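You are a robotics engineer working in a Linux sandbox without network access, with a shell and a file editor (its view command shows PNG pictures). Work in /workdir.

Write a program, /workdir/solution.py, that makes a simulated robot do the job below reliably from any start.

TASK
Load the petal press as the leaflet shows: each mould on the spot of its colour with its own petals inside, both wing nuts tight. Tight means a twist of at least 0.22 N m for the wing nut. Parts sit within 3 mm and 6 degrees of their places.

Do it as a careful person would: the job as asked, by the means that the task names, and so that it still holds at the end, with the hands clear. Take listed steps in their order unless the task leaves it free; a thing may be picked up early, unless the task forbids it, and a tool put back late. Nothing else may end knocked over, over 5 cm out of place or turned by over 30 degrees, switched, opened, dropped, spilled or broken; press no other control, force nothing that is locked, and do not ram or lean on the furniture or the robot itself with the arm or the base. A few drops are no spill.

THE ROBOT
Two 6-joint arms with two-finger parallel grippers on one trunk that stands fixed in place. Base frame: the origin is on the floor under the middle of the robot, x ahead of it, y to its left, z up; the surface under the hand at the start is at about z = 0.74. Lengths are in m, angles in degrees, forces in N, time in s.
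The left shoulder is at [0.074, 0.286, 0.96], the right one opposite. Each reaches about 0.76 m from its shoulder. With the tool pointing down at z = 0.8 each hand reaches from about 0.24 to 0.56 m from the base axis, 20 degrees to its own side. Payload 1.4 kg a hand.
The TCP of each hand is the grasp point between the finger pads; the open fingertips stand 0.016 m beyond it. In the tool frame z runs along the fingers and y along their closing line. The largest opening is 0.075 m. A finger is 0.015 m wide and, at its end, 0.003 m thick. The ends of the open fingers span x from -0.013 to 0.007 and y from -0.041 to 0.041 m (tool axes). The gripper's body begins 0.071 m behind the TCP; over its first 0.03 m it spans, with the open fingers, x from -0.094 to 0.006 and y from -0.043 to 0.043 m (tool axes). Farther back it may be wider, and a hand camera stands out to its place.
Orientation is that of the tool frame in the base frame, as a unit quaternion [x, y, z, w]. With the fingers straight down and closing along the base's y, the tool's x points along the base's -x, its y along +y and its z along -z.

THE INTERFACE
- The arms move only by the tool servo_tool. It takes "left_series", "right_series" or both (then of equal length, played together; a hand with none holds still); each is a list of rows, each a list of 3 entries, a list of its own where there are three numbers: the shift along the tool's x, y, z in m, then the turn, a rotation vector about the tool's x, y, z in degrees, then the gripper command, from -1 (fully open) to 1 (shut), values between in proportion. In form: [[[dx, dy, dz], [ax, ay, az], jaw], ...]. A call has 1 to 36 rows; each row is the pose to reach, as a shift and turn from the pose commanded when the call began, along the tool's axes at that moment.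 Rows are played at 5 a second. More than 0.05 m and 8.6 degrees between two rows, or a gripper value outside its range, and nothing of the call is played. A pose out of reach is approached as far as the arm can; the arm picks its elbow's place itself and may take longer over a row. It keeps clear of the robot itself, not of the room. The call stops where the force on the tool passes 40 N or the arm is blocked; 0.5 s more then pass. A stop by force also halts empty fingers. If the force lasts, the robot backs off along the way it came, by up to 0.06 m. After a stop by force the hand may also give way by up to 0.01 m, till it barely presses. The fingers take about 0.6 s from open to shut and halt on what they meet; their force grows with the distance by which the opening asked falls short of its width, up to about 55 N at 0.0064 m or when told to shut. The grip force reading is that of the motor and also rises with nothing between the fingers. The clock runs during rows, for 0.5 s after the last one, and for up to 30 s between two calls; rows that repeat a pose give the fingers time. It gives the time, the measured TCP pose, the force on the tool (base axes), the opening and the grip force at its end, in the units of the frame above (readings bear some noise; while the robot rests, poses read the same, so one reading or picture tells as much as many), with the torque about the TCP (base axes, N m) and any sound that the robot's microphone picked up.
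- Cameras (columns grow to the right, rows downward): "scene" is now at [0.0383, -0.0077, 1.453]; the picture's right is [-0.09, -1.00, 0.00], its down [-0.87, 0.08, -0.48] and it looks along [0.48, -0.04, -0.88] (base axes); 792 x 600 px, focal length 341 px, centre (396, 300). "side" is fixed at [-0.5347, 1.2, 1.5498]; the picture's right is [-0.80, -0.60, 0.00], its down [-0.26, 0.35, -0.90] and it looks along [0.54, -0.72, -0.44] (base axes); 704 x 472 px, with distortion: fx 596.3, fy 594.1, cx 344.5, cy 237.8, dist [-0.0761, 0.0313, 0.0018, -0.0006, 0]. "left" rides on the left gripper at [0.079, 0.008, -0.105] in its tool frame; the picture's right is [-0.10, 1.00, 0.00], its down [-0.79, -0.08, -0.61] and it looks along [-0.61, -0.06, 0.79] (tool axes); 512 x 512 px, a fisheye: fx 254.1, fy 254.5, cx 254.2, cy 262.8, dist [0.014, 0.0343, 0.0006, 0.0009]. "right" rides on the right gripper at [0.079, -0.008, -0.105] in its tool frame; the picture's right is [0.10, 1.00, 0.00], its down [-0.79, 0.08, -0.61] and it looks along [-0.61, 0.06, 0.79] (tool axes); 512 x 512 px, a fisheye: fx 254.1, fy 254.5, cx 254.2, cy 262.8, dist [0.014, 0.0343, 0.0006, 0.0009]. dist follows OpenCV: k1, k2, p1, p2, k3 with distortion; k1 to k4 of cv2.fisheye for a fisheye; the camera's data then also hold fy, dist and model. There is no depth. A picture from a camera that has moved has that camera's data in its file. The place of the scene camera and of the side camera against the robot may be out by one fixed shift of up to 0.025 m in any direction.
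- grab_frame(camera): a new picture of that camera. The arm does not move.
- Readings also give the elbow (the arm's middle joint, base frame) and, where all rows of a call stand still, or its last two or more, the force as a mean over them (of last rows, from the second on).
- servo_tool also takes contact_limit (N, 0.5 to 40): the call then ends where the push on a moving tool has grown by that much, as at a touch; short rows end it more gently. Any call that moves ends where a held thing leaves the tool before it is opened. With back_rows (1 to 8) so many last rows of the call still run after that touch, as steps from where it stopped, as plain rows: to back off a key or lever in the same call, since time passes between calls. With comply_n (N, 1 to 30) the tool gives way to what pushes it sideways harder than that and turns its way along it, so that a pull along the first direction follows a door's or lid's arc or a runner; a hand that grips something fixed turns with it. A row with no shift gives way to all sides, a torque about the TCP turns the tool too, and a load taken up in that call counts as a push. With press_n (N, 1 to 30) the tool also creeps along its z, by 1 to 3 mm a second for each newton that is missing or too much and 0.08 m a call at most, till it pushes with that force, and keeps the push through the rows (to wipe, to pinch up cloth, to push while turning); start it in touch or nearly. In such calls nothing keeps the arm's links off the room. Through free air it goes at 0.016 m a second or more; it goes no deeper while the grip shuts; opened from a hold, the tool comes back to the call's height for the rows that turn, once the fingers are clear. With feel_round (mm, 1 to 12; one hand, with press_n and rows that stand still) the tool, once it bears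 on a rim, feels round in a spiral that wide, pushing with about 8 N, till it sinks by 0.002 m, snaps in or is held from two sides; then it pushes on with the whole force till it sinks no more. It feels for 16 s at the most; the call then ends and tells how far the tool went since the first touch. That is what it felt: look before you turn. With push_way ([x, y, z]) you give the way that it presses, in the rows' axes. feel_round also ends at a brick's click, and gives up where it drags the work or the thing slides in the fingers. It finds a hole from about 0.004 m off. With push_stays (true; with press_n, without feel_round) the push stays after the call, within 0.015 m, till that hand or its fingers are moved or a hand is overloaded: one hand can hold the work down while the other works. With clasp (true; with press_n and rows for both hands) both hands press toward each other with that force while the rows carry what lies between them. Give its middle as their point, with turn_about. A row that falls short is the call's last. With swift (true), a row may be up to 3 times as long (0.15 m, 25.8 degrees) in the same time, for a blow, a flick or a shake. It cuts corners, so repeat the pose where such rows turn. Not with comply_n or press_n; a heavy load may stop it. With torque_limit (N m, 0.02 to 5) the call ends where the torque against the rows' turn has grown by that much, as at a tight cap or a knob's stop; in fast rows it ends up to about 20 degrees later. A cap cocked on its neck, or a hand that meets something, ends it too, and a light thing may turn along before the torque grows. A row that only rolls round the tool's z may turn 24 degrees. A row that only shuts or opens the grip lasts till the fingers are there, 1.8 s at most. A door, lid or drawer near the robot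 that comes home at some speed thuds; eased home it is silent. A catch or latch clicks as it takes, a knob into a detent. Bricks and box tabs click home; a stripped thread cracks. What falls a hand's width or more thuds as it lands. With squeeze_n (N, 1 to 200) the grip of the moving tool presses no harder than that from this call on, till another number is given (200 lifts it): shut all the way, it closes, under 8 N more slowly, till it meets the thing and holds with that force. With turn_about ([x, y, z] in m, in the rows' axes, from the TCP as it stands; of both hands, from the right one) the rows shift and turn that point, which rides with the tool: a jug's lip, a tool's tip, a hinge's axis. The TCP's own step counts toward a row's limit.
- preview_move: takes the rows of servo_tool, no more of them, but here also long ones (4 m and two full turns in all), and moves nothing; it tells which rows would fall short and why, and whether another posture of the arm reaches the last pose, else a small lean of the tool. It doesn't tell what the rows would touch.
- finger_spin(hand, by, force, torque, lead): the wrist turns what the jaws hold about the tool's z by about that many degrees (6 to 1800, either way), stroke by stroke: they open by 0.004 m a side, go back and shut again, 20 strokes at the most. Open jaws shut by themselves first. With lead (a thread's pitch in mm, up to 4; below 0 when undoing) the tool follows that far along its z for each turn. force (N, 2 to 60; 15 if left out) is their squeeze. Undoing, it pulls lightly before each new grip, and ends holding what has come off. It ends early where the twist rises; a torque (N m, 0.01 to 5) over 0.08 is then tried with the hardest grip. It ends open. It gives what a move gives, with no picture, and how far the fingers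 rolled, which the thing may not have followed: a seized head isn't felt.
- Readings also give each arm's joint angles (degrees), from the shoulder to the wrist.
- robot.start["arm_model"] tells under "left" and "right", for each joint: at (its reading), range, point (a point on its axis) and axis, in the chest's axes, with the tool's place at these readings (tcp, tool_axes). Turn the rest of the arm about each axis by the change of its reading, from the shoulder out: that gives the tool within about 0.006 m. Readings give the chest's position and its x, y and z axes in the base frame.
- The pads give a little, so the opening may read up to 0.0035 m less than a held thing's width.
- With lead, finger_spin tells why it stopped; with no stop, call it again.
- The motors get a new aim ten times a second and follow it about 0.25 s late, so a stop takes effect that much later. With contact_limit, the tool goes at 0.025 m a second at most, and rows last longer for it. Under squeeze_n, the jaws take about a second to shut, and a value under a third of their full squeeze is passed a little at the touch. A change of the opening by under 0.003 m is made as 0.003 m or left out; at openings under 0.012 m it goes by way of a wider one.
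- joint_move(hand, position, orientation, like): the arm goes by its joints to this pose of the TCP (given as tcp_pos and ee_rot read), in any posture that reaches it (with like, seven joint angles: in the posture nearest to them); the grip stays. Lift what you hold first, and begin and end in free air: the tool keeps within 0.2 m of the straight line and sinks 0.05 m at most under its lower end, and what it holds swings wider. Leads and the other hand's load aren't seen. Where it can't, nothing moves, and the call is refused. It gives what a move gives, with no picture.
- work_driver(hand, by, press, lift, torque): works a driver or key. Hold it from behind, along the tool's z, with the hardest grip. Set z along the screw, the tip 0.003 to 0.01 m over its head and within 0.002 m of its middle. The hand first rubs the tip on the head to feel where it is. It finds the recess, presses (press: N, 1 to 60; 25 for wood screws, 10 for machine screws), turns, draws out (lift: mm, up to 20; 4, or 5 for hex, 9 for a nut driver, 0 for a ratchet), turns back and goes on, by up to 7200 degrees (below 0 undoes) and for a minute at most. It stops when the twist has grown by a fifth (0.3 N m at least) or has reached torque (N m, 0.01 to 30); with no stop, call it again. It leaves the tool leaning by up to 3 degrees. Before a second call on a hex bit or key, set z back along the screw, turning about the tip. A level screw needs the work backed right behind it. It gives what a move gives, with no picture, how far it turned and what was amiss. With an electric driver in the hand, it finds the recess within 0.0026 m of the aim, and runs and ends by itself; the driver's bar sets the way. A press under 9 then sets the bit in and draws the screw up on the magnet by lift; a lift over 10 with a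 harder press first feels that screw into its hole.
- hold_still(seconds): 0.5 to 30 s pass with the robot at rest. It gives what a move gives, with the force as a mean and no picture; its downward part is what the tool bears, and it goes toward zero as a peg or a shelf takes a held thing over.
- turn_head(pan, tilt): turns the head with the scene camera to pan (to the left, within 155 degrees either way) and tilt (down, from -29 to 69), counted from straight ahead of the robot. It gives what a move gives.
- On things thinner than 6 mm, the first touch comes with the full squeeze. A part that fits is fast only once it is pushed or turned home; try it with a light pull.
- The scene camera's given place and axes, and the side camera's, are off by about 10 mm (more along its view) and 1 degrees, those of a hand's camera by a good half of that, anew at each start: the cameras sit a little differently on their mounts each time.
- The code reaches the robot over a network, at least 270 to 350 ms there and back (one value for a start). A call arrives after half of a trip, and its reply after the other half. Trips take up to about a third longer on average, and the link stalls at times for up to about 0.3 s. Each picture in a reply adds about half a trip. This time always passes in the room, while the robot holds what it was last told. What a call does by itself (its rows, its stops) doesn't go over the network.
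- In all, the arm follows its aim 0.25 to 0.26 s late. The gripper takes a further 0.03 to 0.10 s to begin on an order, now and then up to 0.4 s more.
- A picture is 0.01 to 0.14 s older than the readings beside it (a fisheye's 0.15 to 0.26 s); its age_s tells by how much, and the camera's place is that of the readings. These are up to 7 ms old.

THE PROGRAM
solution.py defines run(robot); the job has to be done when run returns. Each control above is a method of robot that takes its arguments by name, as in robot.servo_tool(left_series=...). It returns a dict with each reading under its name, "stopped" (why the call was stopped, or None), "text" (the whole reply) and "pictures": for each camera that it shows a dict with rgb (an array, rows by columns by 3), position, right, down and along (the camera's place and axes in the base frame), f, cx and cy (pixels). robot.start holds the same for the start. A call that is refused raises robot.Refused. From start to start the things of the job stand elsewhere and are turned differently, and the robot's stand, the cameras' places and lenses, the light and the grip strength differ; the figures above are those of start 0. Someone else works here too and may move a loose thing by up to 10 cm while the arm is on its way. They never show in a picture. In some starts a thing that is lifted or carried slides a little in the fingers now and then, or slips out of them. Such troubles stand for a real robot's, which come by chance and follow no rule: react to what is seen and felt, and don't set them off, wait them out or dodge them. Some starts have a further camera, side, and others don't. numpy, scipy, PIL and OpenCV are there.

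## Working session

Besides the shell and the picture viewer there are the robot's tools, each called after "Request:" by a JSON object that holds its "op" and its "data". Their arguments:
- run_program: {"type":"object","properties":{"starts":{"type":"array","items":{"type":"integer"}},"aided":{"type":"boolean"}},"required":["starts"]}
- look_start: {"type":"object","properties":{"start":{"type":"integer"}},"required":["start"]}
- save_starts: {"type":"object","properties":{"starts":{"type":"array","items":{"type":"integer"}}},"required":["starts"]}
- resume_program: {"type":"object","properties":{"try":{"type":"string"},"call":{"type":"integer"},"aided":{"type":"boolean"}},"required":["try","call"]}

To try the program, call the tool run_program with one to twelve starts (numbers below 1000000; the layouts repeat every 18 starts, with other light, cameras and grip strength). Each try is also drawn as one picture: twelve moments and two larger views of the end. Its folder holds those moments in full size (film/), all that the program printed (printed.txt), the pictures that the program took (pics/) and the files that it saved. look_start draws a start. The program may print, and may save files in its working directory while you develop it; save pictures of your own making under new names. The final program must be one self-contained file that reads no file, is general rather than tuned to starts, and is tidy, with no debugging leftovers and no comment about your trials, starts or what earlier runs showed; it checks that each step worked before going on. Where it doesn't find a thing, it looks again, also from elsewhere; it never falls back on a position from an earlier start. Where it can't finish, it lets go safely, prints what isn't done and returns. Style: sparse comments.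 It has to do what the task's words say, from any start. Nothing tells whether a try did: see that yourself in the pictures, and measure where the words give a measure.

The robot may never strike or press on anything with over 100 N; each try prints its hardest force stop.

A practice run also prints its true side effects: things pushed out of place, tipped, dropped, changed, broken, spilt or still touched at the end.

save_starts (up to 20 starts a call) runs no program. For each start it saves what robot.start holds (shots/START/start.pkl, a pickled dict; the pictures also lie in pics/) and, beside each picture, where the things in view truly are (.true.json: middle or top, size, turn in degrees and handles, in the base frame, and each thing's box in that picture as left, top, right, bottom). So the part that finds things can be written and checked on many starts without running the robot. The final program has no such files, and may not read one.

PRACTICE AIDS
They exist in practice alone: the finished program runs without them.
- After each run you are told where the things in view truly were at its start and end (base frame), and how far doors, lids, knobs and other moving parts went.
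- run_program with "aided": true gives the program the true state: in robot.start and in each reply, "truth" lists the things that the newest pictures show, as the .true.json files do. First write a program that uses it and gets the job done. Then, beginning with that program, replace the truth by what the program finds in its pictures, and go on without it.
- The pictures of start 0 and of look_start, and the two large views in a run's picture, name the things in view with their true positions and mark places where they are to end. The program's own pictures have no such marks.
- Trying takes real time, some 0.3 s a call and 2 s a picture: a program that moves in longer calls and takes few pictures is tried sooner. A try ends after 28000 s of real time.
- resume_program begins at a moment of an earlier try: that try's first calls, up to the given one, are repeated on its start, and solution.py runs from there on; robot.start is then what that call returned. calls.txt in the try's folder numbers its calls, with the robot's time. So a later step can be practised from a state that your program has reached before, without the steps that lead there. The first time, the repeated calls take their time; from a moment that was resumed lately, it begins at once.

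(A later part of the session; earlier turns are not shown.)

```bash
cd /workdir && ls && wc -l src/*.py *.py && cat src/kin.py src/cam.py
```

```text
a.png
an1.py
an2.py
an3.py
an4.py
an5.py
an6.py
an7.py
b.png
c.png
dev.py
lay.py
m1.png
mont.py
mounts.pkl
off.py
par.pkl
pics
res.pkl
runs
shots
solution.py
src
start0
sumstarts.py
   38 src/cam.py
  144 src/kin.py
   45 src/probe1.py
   66 src/probe2.py
   34 src/probe3.py
   45 src/probe4.py
   96 src/shape.py
  196 src/view.py
   26 an1.py
   21 an2.py
   28 an3.py
   16 an4.py
   42 an5.py
   22 an6.py
   46 an7.py
   27 dev.py
   22 lay.py
   14 mont.py
   50 off.py
  189 solution.py
   10 sumstarts.py
 1177 total
import math

import cv2
import numpy as np
from scipy.spatial import ConvexHull
from scipy.spatial.transform import Rotation

MM = 0.001
DEG = math.pi / 180
TABLE = 0.74
UP = np.array([0.0, 0.0, 1.0])
DOWN = np.diag([-1.0, 1.0, -1.0])


# ---------------------------------------------------------------- geometry

def rot(v):
    return cv2.Rodrigues(np.array(v, float).reshape(3))[0]


def rotvec(R):
    return Rotation.from_matrix(R).as_rotvec()


def rot_axis(k, a):
    a = np.asarray(a, float)
    R = np.zeros(a.shape + (3, 3))
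    i, j = (k + 1) % 3, (k + 2) % 3
    R[..., k, k] = 1
    R[..., i, i] = R[..., j, j] = np.cos(a)
    R[..., j, i] = np.sin(a)
    R[..., i, j] = -R[..., j, i]
    return R


def pose(R=np.eye(3), p=(0, 0, 0)):
    p = np.asarray(p, float)
    T = np.zeros(np.broadcast_shapes(R.shape[:-2], p.shape[:-1]) + (4, 4))
    T[..., :3, :3], T[..., :3, 3], T[..., 3, 3] = R, p, 1
    return T


def flat(x, y, z, yaw=0.0):
    return pose(rot_axis(2, yaw), (x, y, z))


def inv(T):
    R = np.swapaxes(T[..., :3, :3], -1, -2)
    return pose(R, -(R @ T[..., :3, 3:])[..., 0])


def apply(T, P):
    return np.asarray(P, float) @ T[:3, :3].T + T[:3, 3]


def shifted(T, d):
    T = T.copy()
    T[..., :3, 3] += d
    return T


def yaw_of(T):
    return math.atan2(T[1, 0] - T[0, 1], T[0, 0] + T[1, 1])


def tilt_of(T):
    return math.acos(np.clip(T[2, 2], -1, 1))


def wrap(a, period=2 * math.pi):
    return (a + period / 2) % period - period / 2


def norm(v):
    return np.linalg.norm(v, axis=-1)


def unit(v):
    return v / np.maximum(norm(v), 1e-12)[..., None]


def twist(x):
    return pose(rot(x[3:6]), x[:3])


def untwist(T):
    return np.r_[T[:3, 3], rotvec(T[:3, :3])]


class Chain:
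    """Closed-form kinematics; the left arm's readings are mirrored onto the right arm's convention."""
    HUB, UPPER, FORE, CRANK, WRIST = 0.02, 0.264, 0.245, 0.06, 0.074
    HAND = np.array([0.044, 0.0, 0.1663])
    ALIGN = np.array([[0, 0, 1.0], [0, 1, 0], [-1, 0, 0]])
    LOW = np.radians([-140, -88, 2, -88, -88, -118])
    HIGH = np.radians([140, 118, 175, 88, 88, 118])

    def __init__(self, side):
        self.side = side
        self.root = np.array([0.06, 0.3 * side, 0.96])

    def joints(self, reading):
        q = np.radians(np.array(reading)[[0, 1, 3, 4, 5, 6]] - [0, 0, 0, 0, 90, 0])
        return q * [-self.side, 1, 1, 1, -self.side, -self.side]

    def frames(self, q):
        A = rot_axis(2, q[0])
        B = A @ rot_axis(1, q[1] + q[2] - math.pi / 2)
        C = B @ rot_axis(1, q[3])
        R = C @ rot_axis(2, -q[4]) @ rot_axis(0, q[5]) @ self.ALIGN
        shoulder = self.root + self.HUB * A[:, 0]
        elbow = shoulder + self.UPPER * (A[:, 0] * math.sin(q[1]) + UP * math.cos(q[1]))
        pitch = elbow + B @ (self.FORE, 0, self.CRANK)
        wrist = pitch + self.WRIST * C[:, 0]
        points = np.array([self.root, shoulder, elbow, pitch, wrist, wrist])
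        axes = np.array([UP, A[:, 1], A[:, 1], A[:, 1], -C[:, 2], R[:, 2]])
        return pose(R, wrist + R @ self.HAND), points, axes

    def fk(self, q):
        return self.frames(q)[0]

    def jacobian(self, q):
        T, points, axes = self.frames(q)
        return np.c_[np.cross(axes, T[:3, 3] - points), axes].T

    def ik(self, T):
        """Joint angles for tool poses, and the least margin to a limit (below 0: out of reach)."""
        R = T[..., :3, :3]
        w = T[..., :3, 3] - R @ self.HAND - self.root
        swing = np.arctan2(w[..., 1], w[..., 0])
        M = rot_axis(2, -swing) @ R @ self.ALIGN.T
        pitch = np.arctan2(-M[..., 2, 0], M[..., 0, 0])
        sway = -np.arcsin(np.clip(M[..., 1, 0], -1, 1))
        roll = np.arctan2(-M[..., 1, 2], M[..., 1, 1])
        r = np.hypot(w[..., 0], w[..., 1]) - self.HUB - self.WRIST * np.cos(pitch)
        h = w[..., 2] + self.WRIST * np.sin(pitch)
        fore = math.hypot(self.FORE, self.CRANK)
        c = (r * r + h * h - self.UPPER ** 2 - fore ** 2) / (2 * self.UPPER * fore)
        bend = np.arccos(np.clip(c, -1, 1))
        lift = np.arctan2(r, h) - np.arctan2(fore * np.sin(bend), self.UPPER + fore * np.cos(bend))
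        elbow = bend + math.atan2(self.CRANK, self.FORE)
        q = np.stack([swing, lift, elbow, pitch - lift - elbow + math.pi / 2, sway, roll], -1)
        margin = np.minimum(q - self.LOW, self.HIGH - q).min(-1)
        return q, np.minimum(margin, 0.5 * (bend - 16 * DEG) - np.maximum(c - 1, 0))


class Lens:
    def __init__(self, picture):
        self.f = np.array([picture["f"], picture.get("fy", picture["f"])])
        self.c = np.array([picture["cx"], picture["cy"]]) - 0.5
        self.k = np.array(picture["dist"]) if picture.get("model") == "fisheye" else None
        self.size = np.array(picture["rgb"].shape[1::-1])

    def bent(self, t):
        s = t * t
        return t * (1 + s * (self.k[0] + s * (self.k[1] + s * (self.k[2] + s * self.k[3]))))

    def project(self, P):
        if self.k is None:
            return P[..., :2] / np.maximum(P[..., 2:], 1e-3) * self.f + self.c
        r = np.sqrt(P[..., 0] ** 2 + P[..., 1] ** 2) + 1e-9
        return P[..., :2] * (self.bent(np.arctan2(r, P[..., 2])) / r)[..., None] * self.f + self.c

    def rays(self, uv):
        xy = (np.asarray(uv, float) - self.c) / self.f
        r = norm(xy)[..., None] + 1e-9
        grid = np.linspace(0, 1.6, 400)
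        t = np.arctan(r) if self.k is None else np.interp(r, self.bent(grid), grid)
        return np.concatenate([xy / r * np.sin(t), np.cos(t)], -1)

    def slopes(self, P):
        uv = self.project(P)
        return uv, np.stack([(self.project(P + 1e-6 * e) - uv) * 1e6 for e in np.eye(3)], -1)

    def shows(self, uv, border=4):
        inside = ((uv > border) & (uv < self.size - 1 - border)).all(-1)
        return inside if self.k is None else inside & (norm((uv - self.c) / self.f) < 1.10)


def camera_pose(picture):
    u, _, vt = np.linalg.svd(np.array([picture["right"], picture["down"], picture["along"]]).T)
    return pose(u @ vt, picture["position"])
```

```bash
cd /workdir && cat src/shape.py src/view.py
```

```text
# ---------------------------------------------------------------- shapes (built in mm, stored in m)

PAINTS = {
    "wood": (195, 162, 110), "beech": (205, 163, 105), "slate": (94, 104, 99), "white": (228, 225, 217),
    "blue": (80, 125, 195), "teal": (70, 155, 140), "yellow": (220, 185, 50), "orange": (235, 125, 55),
    "pink": (230, 145, 170), "purple": (165, 125, 205), "red": (190, 45, 65), "black": (58, 58, 58),
    "hole": (35, 32, 25), "steel": (170, 168, 165), "brass": (150, 105, 25),
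}
PAINT = {name: i for i, name in enumerate(PAINTS)}
COLOURS = np.array(list(PAINTS.values()), np.float32)
SHINY = np.isin(np.arange(len(PAINTS)), [PAINT["steel"], PAINT["brass"]])


def circle(r, x=0.0, y=0.0, n=20):
    a = np.arange(n) * 2 * math.pi / n
    r = r * 2 / (1 + math.cos(math.pi / n))
    return np.c_[x + r * np.cos(a), y + r * np.sin(a)]


def rectangle(x0, x1, y0, y1):
    return np.array([(x0, y0), (x1, y0), (x1, y1), (x0, y1)], float)


def mirrored(half):
    half = np.array(half, float)
    return np.r_[half, half[half[:, 0] > 0][::-1] * (-1, 1)]


def at(outline, z):
    return np.c_[outline, np.full(len(outline), float(z))]


def prism(outline, z0, z1):
    return np.r_[at(outline, z0), at(outline, z1)]


class Shape:
    """Convex solids and printed marks, with samples along every edge that a camera can see."""
    STEP, PLANES = 2.0 * MM, 24

    def __init__(self):
        self.solids, self.rows = [], []

    def line(self, a, b, sides, paints, smooth):
        n = max(1, round(norm(b - a) / self.STEP))
        for t in (np.arange(n) + 0.5) / n:
            self.rows.append(np.r_[a + t * (b - a), unit(b - a), *sides[0], *sides[1], paints, smooth])

    def solid(self, points, paint, seen=True):
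        V = np.array(points, float) * MM
        hull = ConvexHull(V)
        E = hull.equations
        faces = E[np.sort(np.unique(E.round(4) + 0.0, axis=0, return_index=True)[1])]
        self.solids.append((faces, V[hull.vertices], PAINT[paint]))
        for i, near in enumerate(hull.neighbors if seen else ()):
            for k, j in enumerate(near):
                fold = E[i, :3] @ E[j, :3]
                if j > i and fold < 0.9995:
                    a, b = V[np.delete(hull.simplices[i], k)]
                    sides = []
                    for f, g in ((E[i], E[j]), (E[j], E[i])):
                        inward = unit(f[:3] * fold - g[:3])
                        span = ((V[abs(V @ f[:3] + f[3]) < 1e-6] - a) @ inward).max()
                        sides.append((f[:3], inward * span))
                    self.line(a, b, sides, (PAINT[paint],) * 2, fold > 0.85)
        return self

    def mark(self, outline, z, paint, ground, up=1):
        V = at(outline, z) * MM
        for a, b in zip(V, np.roll(V, -1, 0)):
            inward = np.cross(UP, unit(b - a)) * 10 * MM
            self.line(a, b, [(up * UP, inward), (up * UP, -inward)], (PAINT[paint], PAINT[ground]), False)
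        return self

    def done(self):
        size = max(self.PLANES, *(len(s[0]) for s in self.solids))
        self.planes = np.array([np.resize(s[0], (size, 4)) for s in self.solids])
        self.paints = np.array([s[2] for s in self.solids])
        self.centres = np.array([(s[1].min(0) + s[1].max(0)) / 2 for s in self.solids])
        self.radii = np.array([norm(s[1] - c).max() for s, c in zip(self.solids, self.centres)])
        self.corners = np.concatenate([s[1] for s in self.solids])
        self.middle = (self.corners.min(0) + self.corners.max(0)) / 2
        self.radius = norm(self.corners - self.middle).max()
        rows = np.array(self.rows).reshape(-1, 21)
        keep = np.ones(len(rows), bool)
        for n, s in ((rows[:, 6:9], rows[:, 9:12]), (rows[:, 12:15], rows[:, 15:18])):
            keep &= self.gap(rows[:, :3] + 0.1 * MM * (n + unit(s))) > 0
        self.rows = rows[keep]
        self.rank = np.arange(len(self.rows)) * 0.618034 % 1
        return self

    def gap(self, P):
        """A lower bound on the distance of points from the shape, negative inside it."""
        return np.min([(P @ s[0][:, :3].T + s[0][:, 3]).max(-1) for s in self.solids], 0)


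def shade(normal):
    return 0.62 + 0.38 * np.clip(normal[:, 2:], -0.3, 1)


def sample(image, uv):
    flat_uv = np.ascontiguousarray(uv, np.float32).reshape(len(uv), -1, 2)
    out = cv2.remap(image, flat_uv, None, cv2.INTER_LINEAR, borderMode=cv2.BORDER_REPLICATE)
    return out.reshape(uv.shape[:-1] + image.shape[2:])


def cast(eye, points, things):
    """First solid on each ray from the eye: its range as a share of the point's, its paint and its normal."""
    d = points - eye
    n = len(d)
    reach, paint, normal = np.full(n, np.inf), np.full(n, PAINT["wood"]), np.tile(UP, (n, 1))
    centres = np.concatenate([apply(T, s.centres) for s, T in things]) - eye
    radii = np.concatenate([s.radii for s, _ in things])
    along = unit(d) @ centres.T
    ray, solid = np.nonzero(((centres ** 2).sum(1) - along ** 2 < radii ** 2) & (along > -radii))
    if not len(ray):
        return reach, paint, normal
    N = np.concatenate([s.planes[..., :3] @ T[:3, :3].T for s, T in things]).astype(np.float32)
    height = np.concatenate([s.planes @ np.r_[apply(inv(T), eye), 1] for s, T in things]).astype(np.float32)
    rate = (N[solid] @ d[ray, :, None].astype(np.float32))[..., 0] + np.float32(1e-12)
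    t = -height[solid] / rate
    enter = np.where(rate < 0, t, 0)
    face, first = enter.argmax(1), enter.max(1)
    hits = np.nonzero((first > 0) & (first < np.where(rate > 0, t, np.inf).min(1)))[0]
    hits = hits[np.argsort(-first[hits])]
    reach[ray[hits]] = first[hits]
    paint[ray[hits]] = np.concatenate([s.paints for s, _ in things])[solid[hits]]
    normal[ray[hits]] = N[solid[hits], face[hits]]
    return reach, paint, normal


class Edges:
    """Visible edge samples: owner, place and direction on the owner, and a filter matched to the colour step."""

    def __init__(self, **fields):
        self.__dict__.update(fields)

    def __len__(self):
        return len(self.owner)

    def __getitem__(self, keep):
        return Edges(**{k: v[keep] for k, v in self.__dict__.items()})


class View:
    def __init__(self, picture):
        self.lens = Lens(picture)
        self.pose = camera_pose(picture)
        self.image = cv2.GaussianBlur(picture["rgb"].astype(np.float32), (0, 0), 0.6)
        self.balance()

    def balance(self):
        """Scales the colours so that the table top has its standard colour."""
        w, h = self.lens.size
        uv = np.stack(np.meshgrid(np.arange(4, w, 6), np.arange(4, h, 6)), -1).reshape(-1, 2)
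        c = self.image[uv[:, 1], uv[:, 0]] + 1
        P = self.on_plane(uv, TABLE)
        rg, gb = np.log(c[:, 0] / c[:, 1]), np.log(c[:, 1] / c[:, 2])
        wood = (c[:, 0] > 80) & (rg > 0.04) & (rg < 0.4) & (gb > 0.18) & (gb < 0.75)
        wood &= (abs(P[:, 0] - 0.45) < 0.25) & (abs(P[:, 1]) < 0.8)
        if wood.sum() > 30:
            self.image *= COLOURS[PAINT["wood"]] / np.median(c[wood], 0)

    def pixels(self, P):
        return self.lens.project(apply(inv(self.pose), P))

    def on_plane(self, uv, z):
        d = self.lens.rays(uv) @ self.pose[:3, :3].T
        return self.pose[:3, 3] + d * (z - self.pose[2, 3]) / np.minimum(d[..., 2:], -1e-3)

    def edges(self, things, others=(), spacing=4.0):
        eye = self.pose[:3, 3]
        parts = []
        for i, (shape, T) in enumerate(things):
            rows = shape.rows
            sight = apply(inv(T), eye) - rows[:, :3]
            scale = self.lens.f[0] / norm(sight)
            sight = unit(sight)
            one, two = (rows[:, 6:9] * sight).sum(1) > 0, (rows[:, 12:15] * sight).sum(1) > 0
            across = np.cross(rows[:, 3:6], sight)
            dense = shape.STEP * scale * norm(across) / spacing
            keep = np.where(rows[:, 20] > 0, one ^ two, one | two) & (shape.rank < dense)
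            rows, one, two = rows[keep], one[keep], two[keep]
            across = unit(across[keep]) * scale[keep, None]
            rows[~one, 6:20] = rows[~one][:, [*range(12, 18), *range(6, 12), 19, 18]]
            width, width2 = (rows[:, 9:12] * across).sum(1), (rows[:, 15:18] * across).sum(1)
            both = one & two
            thin = np.where(both, np.minimum(abs(width), abs(width2)), abs(width)) < 2.5
            thin &= rows[:, 20] == 0
            D = rows[:, 3:6] * np.sign(width)[:, None]
            N1, N2 = rows[:, 6:9] @ T[:3, :3].T, rows[:, 12:15] @ T[:3, :3].T
            part = np.c_[np.full(len(rows), i), rows[:, :3], D, apply(T, rows[:, :3]), N1, N2, rows[:, 18:20],
                         both, thin]
            parts.append(part[~(both & thin)])
        A = np.concatenate(parts)
        A = A[self.lens.shows(self.pixels(A[:, 7:10])) & (A[:, 9] > TABLE - 3 * MM)]
        P, N1, N2, both = A[:, 7:10], A[:, 10:13], A[:, 13:16], A[:, 18] > 0
        reach, behind, normal = cast(eye, P + 0.3 * MM * unit(N1 + N2), [*things, *others])
        inner, outer = A[:, 16].astype(int), np.where(both, A[:, 17], behind).astype(int)
        a, b = COLOURS[inner] * shade(N1), COLOURS[outer] * shade(np.where(both[:, None], N2, normal))
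        spread = 900 * np.eye(3) + 0.04 * (a[:, :, None] * a[:, None] + b[:, :, None] * b[:, None])
        match = np.linalg.solve(spread, (b - a)[..., None])[..., 0]
        match /= np.maximum((match * (b - a)).sum(1), 1e-9)[:, None]
        shiny = SHINY[inner] | SHINY[outer]
        foot = ~both & (N2[:, 2] < -0.7) & ((P[:, 2] < TABLE + 2 * MM) | (reach < 1.02))
        weight = np.where(A[:, 19] > 0, 0.4, 1) * np.where(foot, 0.4, 1) * np.where(inner == outer, 0.6, 1)
        found = Edges(owner=A[:, 0].astype(int), P=A[:, 1:4], D=A[:, 4:7], match=match.astype(np.float32),
                      shiny=shiny, weight=weight, inner=inner, outer=outer)
        return found[(reach > 1) & (shiny | (norm(b - a) > 25))]

    def place(self, edges, poses):
        """World points, pixels, image normals, and the shift along each normal per unit of world shift."""
        T = np.asarray(poses)[edges.owner]
        P = np.einsum("nij,nj->ni", T[:, :3, :3], edges.P) + T[:, :3, 3]
        uv, J = self.lens.slopes(apply(inv(self.pose), P))
        J = J @ self.pose[:3, :3].T
        t = unit(np.einsum("nij,nj->ni", J, np.einsum("nij,nj->ni", T[:, :3, :3], edges.D)))
        return P, uv, np.c_[t[:, 1], -t[:, 0]], J

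    def response(self, edges, uv, normal, span):
        """How much the picture looks like each expected step, every half pixel along its normal."""
        s = np.arange(-span - 1, span + 1.01, 0.5)
        c = sample(self.image, uv[:, None] + s[None, :, None] * normal[:, None])
        step = c[:, 4:] - c[:, :-4]
        r = 1.5 * (step @ edges.match[:, :, None])[..., 0]
        r[edges.shiny] = norm(step[edges.shiny]) / 70
        return s[2:-2], r

    def peaks(self, edges, uv, normal, span, count=4):
        s, r = self.response(edges, uv, normal, span)
        a, b, c = r[:, :-4], r[:, 2:-2], r[:, 4:]
        top = (b > r[:, 1:-3]) & (b >= r[:, 3:-1]) & (b > 0.2)
        where = s[2:-2] + np.clip(0.5 * (a - c) / np.minimum(a - 2 * b + c, -1e-6), -0.5, 0.5)
        strength = np.where(top, np.minimum(b, 0.8) / 0.8, 0)
        best = np.argsort(-strength * (1 - 0.3 * abs(where) / span), 1)[:, :count]
        return np.take_along_axis(where, best, 1), np.take_along_axis(strength, best, 1)

    def contrast(self, edges, uv, normal, gap=1.8):
        """How well each sample fits at pixels uv (trials x samples x 2), from 0 to 1."""
        step = sample(self.image, uv + gap * normal) - sample(self.image, uv - gap * normal)
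        r = np.einsum("hnc,nc->hn", step, edges.match)
        r[:, edges.shiny] = norm(step[:, edges.shiny]) / 70
        return np.clip(r, 0, 0.8) / 0.8

    def sweep(self, edges, poses, about, trials):
        """Mean fit for each small trial twist of the things about a point."""
        P, uv, normal, J = self.place(edges, poses)
        G = np.concatenate([J, np.cross((P - about)[:, None], J)], 2).astype(np.float32)
        moved = uv.astype(np.float32) + (trials.astype(np.float32) @ G.reshape(-1, 6).T).reshape(len(trials), -1, 2)
        return self.contrast(edges, moved, normal.astype(np.float32)) @ edges.weight / edges.weight.sum()

    def fit(self, edges, model, links, info, x, windows=(3, 2, 1.4, 1, 0.8, 0.7)):
        """Robust edge fit. model(x) gives the camera's and the things' poses, links their twists per unit of x."""
        for stage in (windows[:3], windows[3:]):
            self.pose, poses = model(x)
            P, uv, normal, J = self.place(edges, poses)
            where, strength = self.peaks(edges, uv, normal, 2 * stage[0] + 1)
            g = np.einsum("ni,nij->nj", normal, J)
            G = np.c_[g, np.cross(P - self.pose[:3, 3], g)]
            groups = []
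            for i in np.unique(edges.owner):
                B = links[i + 1].copy()
                B[:3] += np.cross(B[3:].T, self.pose[:3, 3] - poses[i][:3, 3]).T
                groups.append((edges.owner == i, B - links[0]))
            moved = np.zeros(len(edges))
            for window in stage:
                like = strength * np.exp(-0.5 * ((where - moved[:, None]) / window) ** 2)
                total = like.sum(1) + 1e-9
                target = (like * where).sum(1) / total
                w = edges.weight * total / (total + 0.25) / max(window, 0.8) ** 2
                H, b = info.copy(), -info @ x
                for m, B in groups:
                    GW = G[m].T * w[m]
                    H += B.T @ (GW @ G[m]) @ B
                    b += B.T @ (GW @ target[m])
                step = np.linalg.solve(H, b)
                for m, B in groups:
                    moved[m] = G[m] @ (B @ step)
            x = x + step
        self.pose = model(x)[0]
        return x, H, (strength * (abs(where - moved[:, None]) < 1.0)).max(1) > 0.35


def grid(*axes):
    return np.stack(np.meshgrid(*axes, indexing="ij"), -1).reshape(-1, len(axes))


def span(limit, step):
    n = int(math.ceil(limit / step - 0.3))
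    return np.arange(-n, n + 1) * step
```

```bash
cd /workdir && cat dev.py off.py lay.py mont.py
```

```text
import pickle,glob,sys,json,time,os
os.environ['OPENBLAS_NUM_THREADS']='1'
for _f in ('kin','cam','shape','view'): exec(compile(open(f'/workdir/src/{_f}.py').read(),_f,'exec'))
from mont import mont
np.set_printoptions(precision=2,suppress=True,linewidth=200)
def T_of(r,h): return pose(Rotation.from_quat(r[h+'_ee_rot']).as_matrix(), r[h+'_tcp_pos'])
def draw(v,things,others=(),s=3,crop=None,spacing=3,gamma=0.8):
    e=v.edges(things,others,spacing);P,uv,n,J=v.place(e,[T for _,T in things])
    m=cv2.resize((255*np.clip(v.image[...,::-1]/255,0,1)**gamma).astype('uint8'),None,fx=s,fy=s,interpolation=cv2.INTER_CUBIC)
    if len(e):
      w,st=v.peaks(e,uv,n,3);ok=((abs(w)<1)*st).max(1)>0.3
      for p,o in zip((uv+.5)*s-.5,ok): cv2.circle(m,(int(p[0]*16),int(p[1]*16)),14,(0,255,0) if o else (0,0,255),-1,cv2.LINE_AA,4)
    if crop: m=m[crop[1]*s:crop[3]*s,crop[0]*s:crop[2]*s]
    return m
from scipy.spatial import cKDTree
def dshape(build,p,h=0.02):
    s0=build(p);D=[]
    for k in range(len(p)):
        q=np.array(p,float);q[k]+=h;s=build(q)
        key=lambda r:np.c_[r[:,:3],0.01*(r[:,6:9]+r[:,12:15])]
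        j=cKDTree(key(s.rows)).query(key(s0.rows))[1];d=s.rows[j,:3]-s0.rows[:,:3];t=s.rows[j,3:6]
        d-=t*(d*t).sum(1)[:,None];d[norm(d)>h*MM*80]=0;D.append(d/h)
    return s0,cKDTree(s0.rows[:,:3]),np.stack(D,-1)
def linear(v,e,poses,win=0.8):
    P,uv,n,J=v.place(e,poses);wh,st=v.peaks(e,uv,n,2*win+1.5)
    like=st*np.exp(-.5*(wh/win)**2);tot=like.sum(1)+1e-9
    return P,np.einsum('ni,nij->nj',n,J),(like*wh).sum(1)/tot,e.weight*tot/(tot+.25),uv,n
from dev import *
def finger(s,m=0):
    lv=lambda d,y0,y1:[(x,s*y,16-d+(m if d==0 else 0)) for x in(6+m,-7.9-.9*d-m) for y in(y0-m,y1+m)]
    return Shape().solid(lv(0,-.5,1.56)+lv(26.8,.65,6.5),'black',0).solid(lv(26.8,.65,6.5)+lv(85,2,34),'black',0).done()
FM=[finger(1,1),finger(-1,1)]
PALM=Shape().solid(prism(rectangle(-94,10,-55,55),-110,-60),'black',0).solid(prism(circle(36,-44,0,12),-230,-100),'black',0).done()
def grip(T,w): return [(f,T@pose(p=(0,s*w/2,0))) for f,s in zip(FM,(1,-1))]+[(PALM,T)]
COL=['white','blue','teal','yellow']
def base(p):
    h,rs,rd,yd,xs,r,hr,px,py,ch,ox,oy,top,L,W=p
    s=Shape().solid(prism(rectangle(-L,L,-W,W),0,h),'slate')
    for k,c in enumerate(COL):
        x=50*k-75;s.mark(circle(rs,x,0,32),h,c,'slate').mark(circle(rd,x,yd),h,c,'slate')
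        for g in(1,-1): s.solid(prism([(x+g*px,py),(x+g*(px-ch),py),(x+g*px,py-ch)],h,hr),'slate')
        if k<3: s.solid(prism(rectangle(x+px,x+50-px,-py,py),h,hr),'slate')
    for g in(1,-1):
        s.solid(prism(rectangle(g*(75+px),g*ox,-py,py),h,hr),'slate').solid(prism(rectangle(-ox,ox,g*py,g*oy),h,hr),'slate')
        s.solid(prism(circle(r,g*xs,0,16),h,top),'steel')
    return s.done()
def outl(w,l,c): return mirrored([(w,-l),(w,l-c),(w-c,l)])
def lid(p,c):
    w,l,ch,h,hx,hy,r=p
    return Shape().solid(prism(outl(w,l,ch),0,h),c).mark(circle(r,hx,hy,12),h,'hole',c).mark(circle(r,-hx,hy,12),h,'hole',c).done()
def lower(p,c):
    w,l,ch,h,hx,hy,r,rt,zt=p
    s=Shape().solid(prism(outl(w,l,ch),0,h),c)
    for g in(1,-1): s.solid(np.r_[prism(circle(r,g*hx,hy,12),h,zt-2)],'steel').solid(np.r_[at(circle(r,g*hx,hy,12),zt-2),at(circle(rt,g*hx,hy,12),zt)],'steel')
    return s.done()
def bar(p):
    l,w,h,x,r=p
    return Shape().solid(prism(rectangle(-l,l,-w,w),0,h),'beech').mark(circle(r,x),h,'hole','beech').mark(circle(r,-x),h,'hole','beech').done()
def sleeve(p): return Shape().solid(prism(circle(p[0]),0,p[1]),'black').mark(circle(p[2]),p[1],'hole','black').done()
def washer(p): return Shape().solid(prism(circle(p[0]),0,p[1]),'steel').mark(circle(p[2]),p[1],'hole','steel').done()
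PAR=dict(base=[12,11.2,4.5,-37,125,3.8,15,23,28,9,102,32,84,145,42.5],lid=[22,27,9,14,16,-20,2.5],lower=[22,27,9,16,16,-20,1.9,1.2,27],bar=[142,16,14,125,4.7],sleeve=[9,34,4.8],washer=[12,6,4.8])
if os.path.exists('par.pkl'): PAR.update(pickle.load(open('par.pkl','rb')))
def kind(n):
    c=n.split()[0]
    if 'base' in n: return 'base',base
    if 'lid' in n: return 'lid',lambda p:lid(p,c)
    if 'lower' in n: return 'lower',lambda p:lower(p,c)
    for k,f in(('bar',bar),('sleeve',sleeve),('washer',washer)):
        if k in n: return k,f
    return None,None
from lay import truth
def load(s,i):
    mounts=pickle.load(open('mounts.pkl','rb'))
    L=[e for e in pickle.load(open(f'runs/004_start{s}/log.pkl','rb')) if e['kind']=='pic' and e['h']!='scene'][:-4]
    for e in L: e['C']=mounts[2*i+(e['h']=='right')]
    return L
STARTS=(0,1,3,6,9,13)
import json,glob,pickle,sys,numpy as np,cv2
def truth(s):
    T={}
    for f in glob.glob(f'shots/{s}/pics/*.true.json'):
        for t in json.load(open(f))['things']: T[t['name']]=t
    return T
if __name__=='__main__':
  L=np.array([0.06,0.3]);R=np.array([0.06,-0.3])
  ims=[]
  for s in range(18):
    T=truth(s);b=T['petal press base'];c=np.array(b['centre'][:2]);a=np.radians(b['yaw']);u=np.array([np.cos(a),np.sin(a)]);u*=np.sign(u[1])
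    d=lambda p,S:int(1000*np.linalg.norm(np.array(p[:2])-S))
    print(s,'studs/pockets L/R',' '.join(f'{d(c+u*k,L)}/{d(c+u*k,R)}' for k in(.125,.075,.025,-.025,-.075,-.125)),
      '| moulds',sorted(min(d(t['centre'],L),d(t['centre'],R)) for n,t in T.items() if 'mould' in n),'| petals',max(d(t['centre'],R) for n,t in T.items() if 'stack' in n))
    p=pickle.load(open(f'shots/{s}/start.pkl','rb'))['pictures']['scene']
    X,Y=np.meshgrid(np.arange(0.85,0.12,-0.0025),np.arange(0.75,-0.85,-0.0025),indexing='ij')
    P=np.stack([X,Y,0*X+0.745],-1)-p['position'];z=P@p['along']
    m=cv2.remap(p['rgb'][...,::-1],(p['f']*(P@p['right'])/z+p['cx']).astype('f'),(p['f']*(P@p['down'])/z+p['cy']).astype('f'),cv2.INTER_CUBIC)
    for S in (L,R): cv2.circle(m,(int((0.75-S[1])/.0025),int((0.85-S[0])/.0025)),int(.535/.0025),(0,0,255),1)
    cv2.putText(m,str(s),(5,25),0,0.9,(0,0,255),2);ims.append(m)
  from mont import mont
  mont(ims,'a.png',3,1,flip=False)
import sys,cv2,numpy as np
def mont(files,out,cols=2,scale=1.9,crop=None,flip=True):
    ims=[]
    for f in files:
        m=cv2.imread(f) if isinstance(f,str) else f
        if crop: m=m[crop[1]:crop[3],crop[0]:crop[2]]
        m=cv2.resize(m,None,fx=scale,fy=scale,interpolation=cv2.INTER_CUBIC)
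        if flip: m=m[::-1,::-1].copy()
        if isinstance(f,str): cv2.putText(m,f.split('/')[-1],(5,18),0,0.6,(0,255,255),2)
        ims.append(m)
    h=max(m.shape[0] for m in ims);w=max(m.shape[1] for m in ims)
    M=np.zeros((h*((len(ims)+cols-1)//cols),w*cols,3),np.uint8)
    for i,m in enumerate(ims): M[i//cols*h:i//cols*h+m.shape[0],i%cols*w:i%cols*w+m.shape[1]]=m
    cv2.imwrite(out,M)
```

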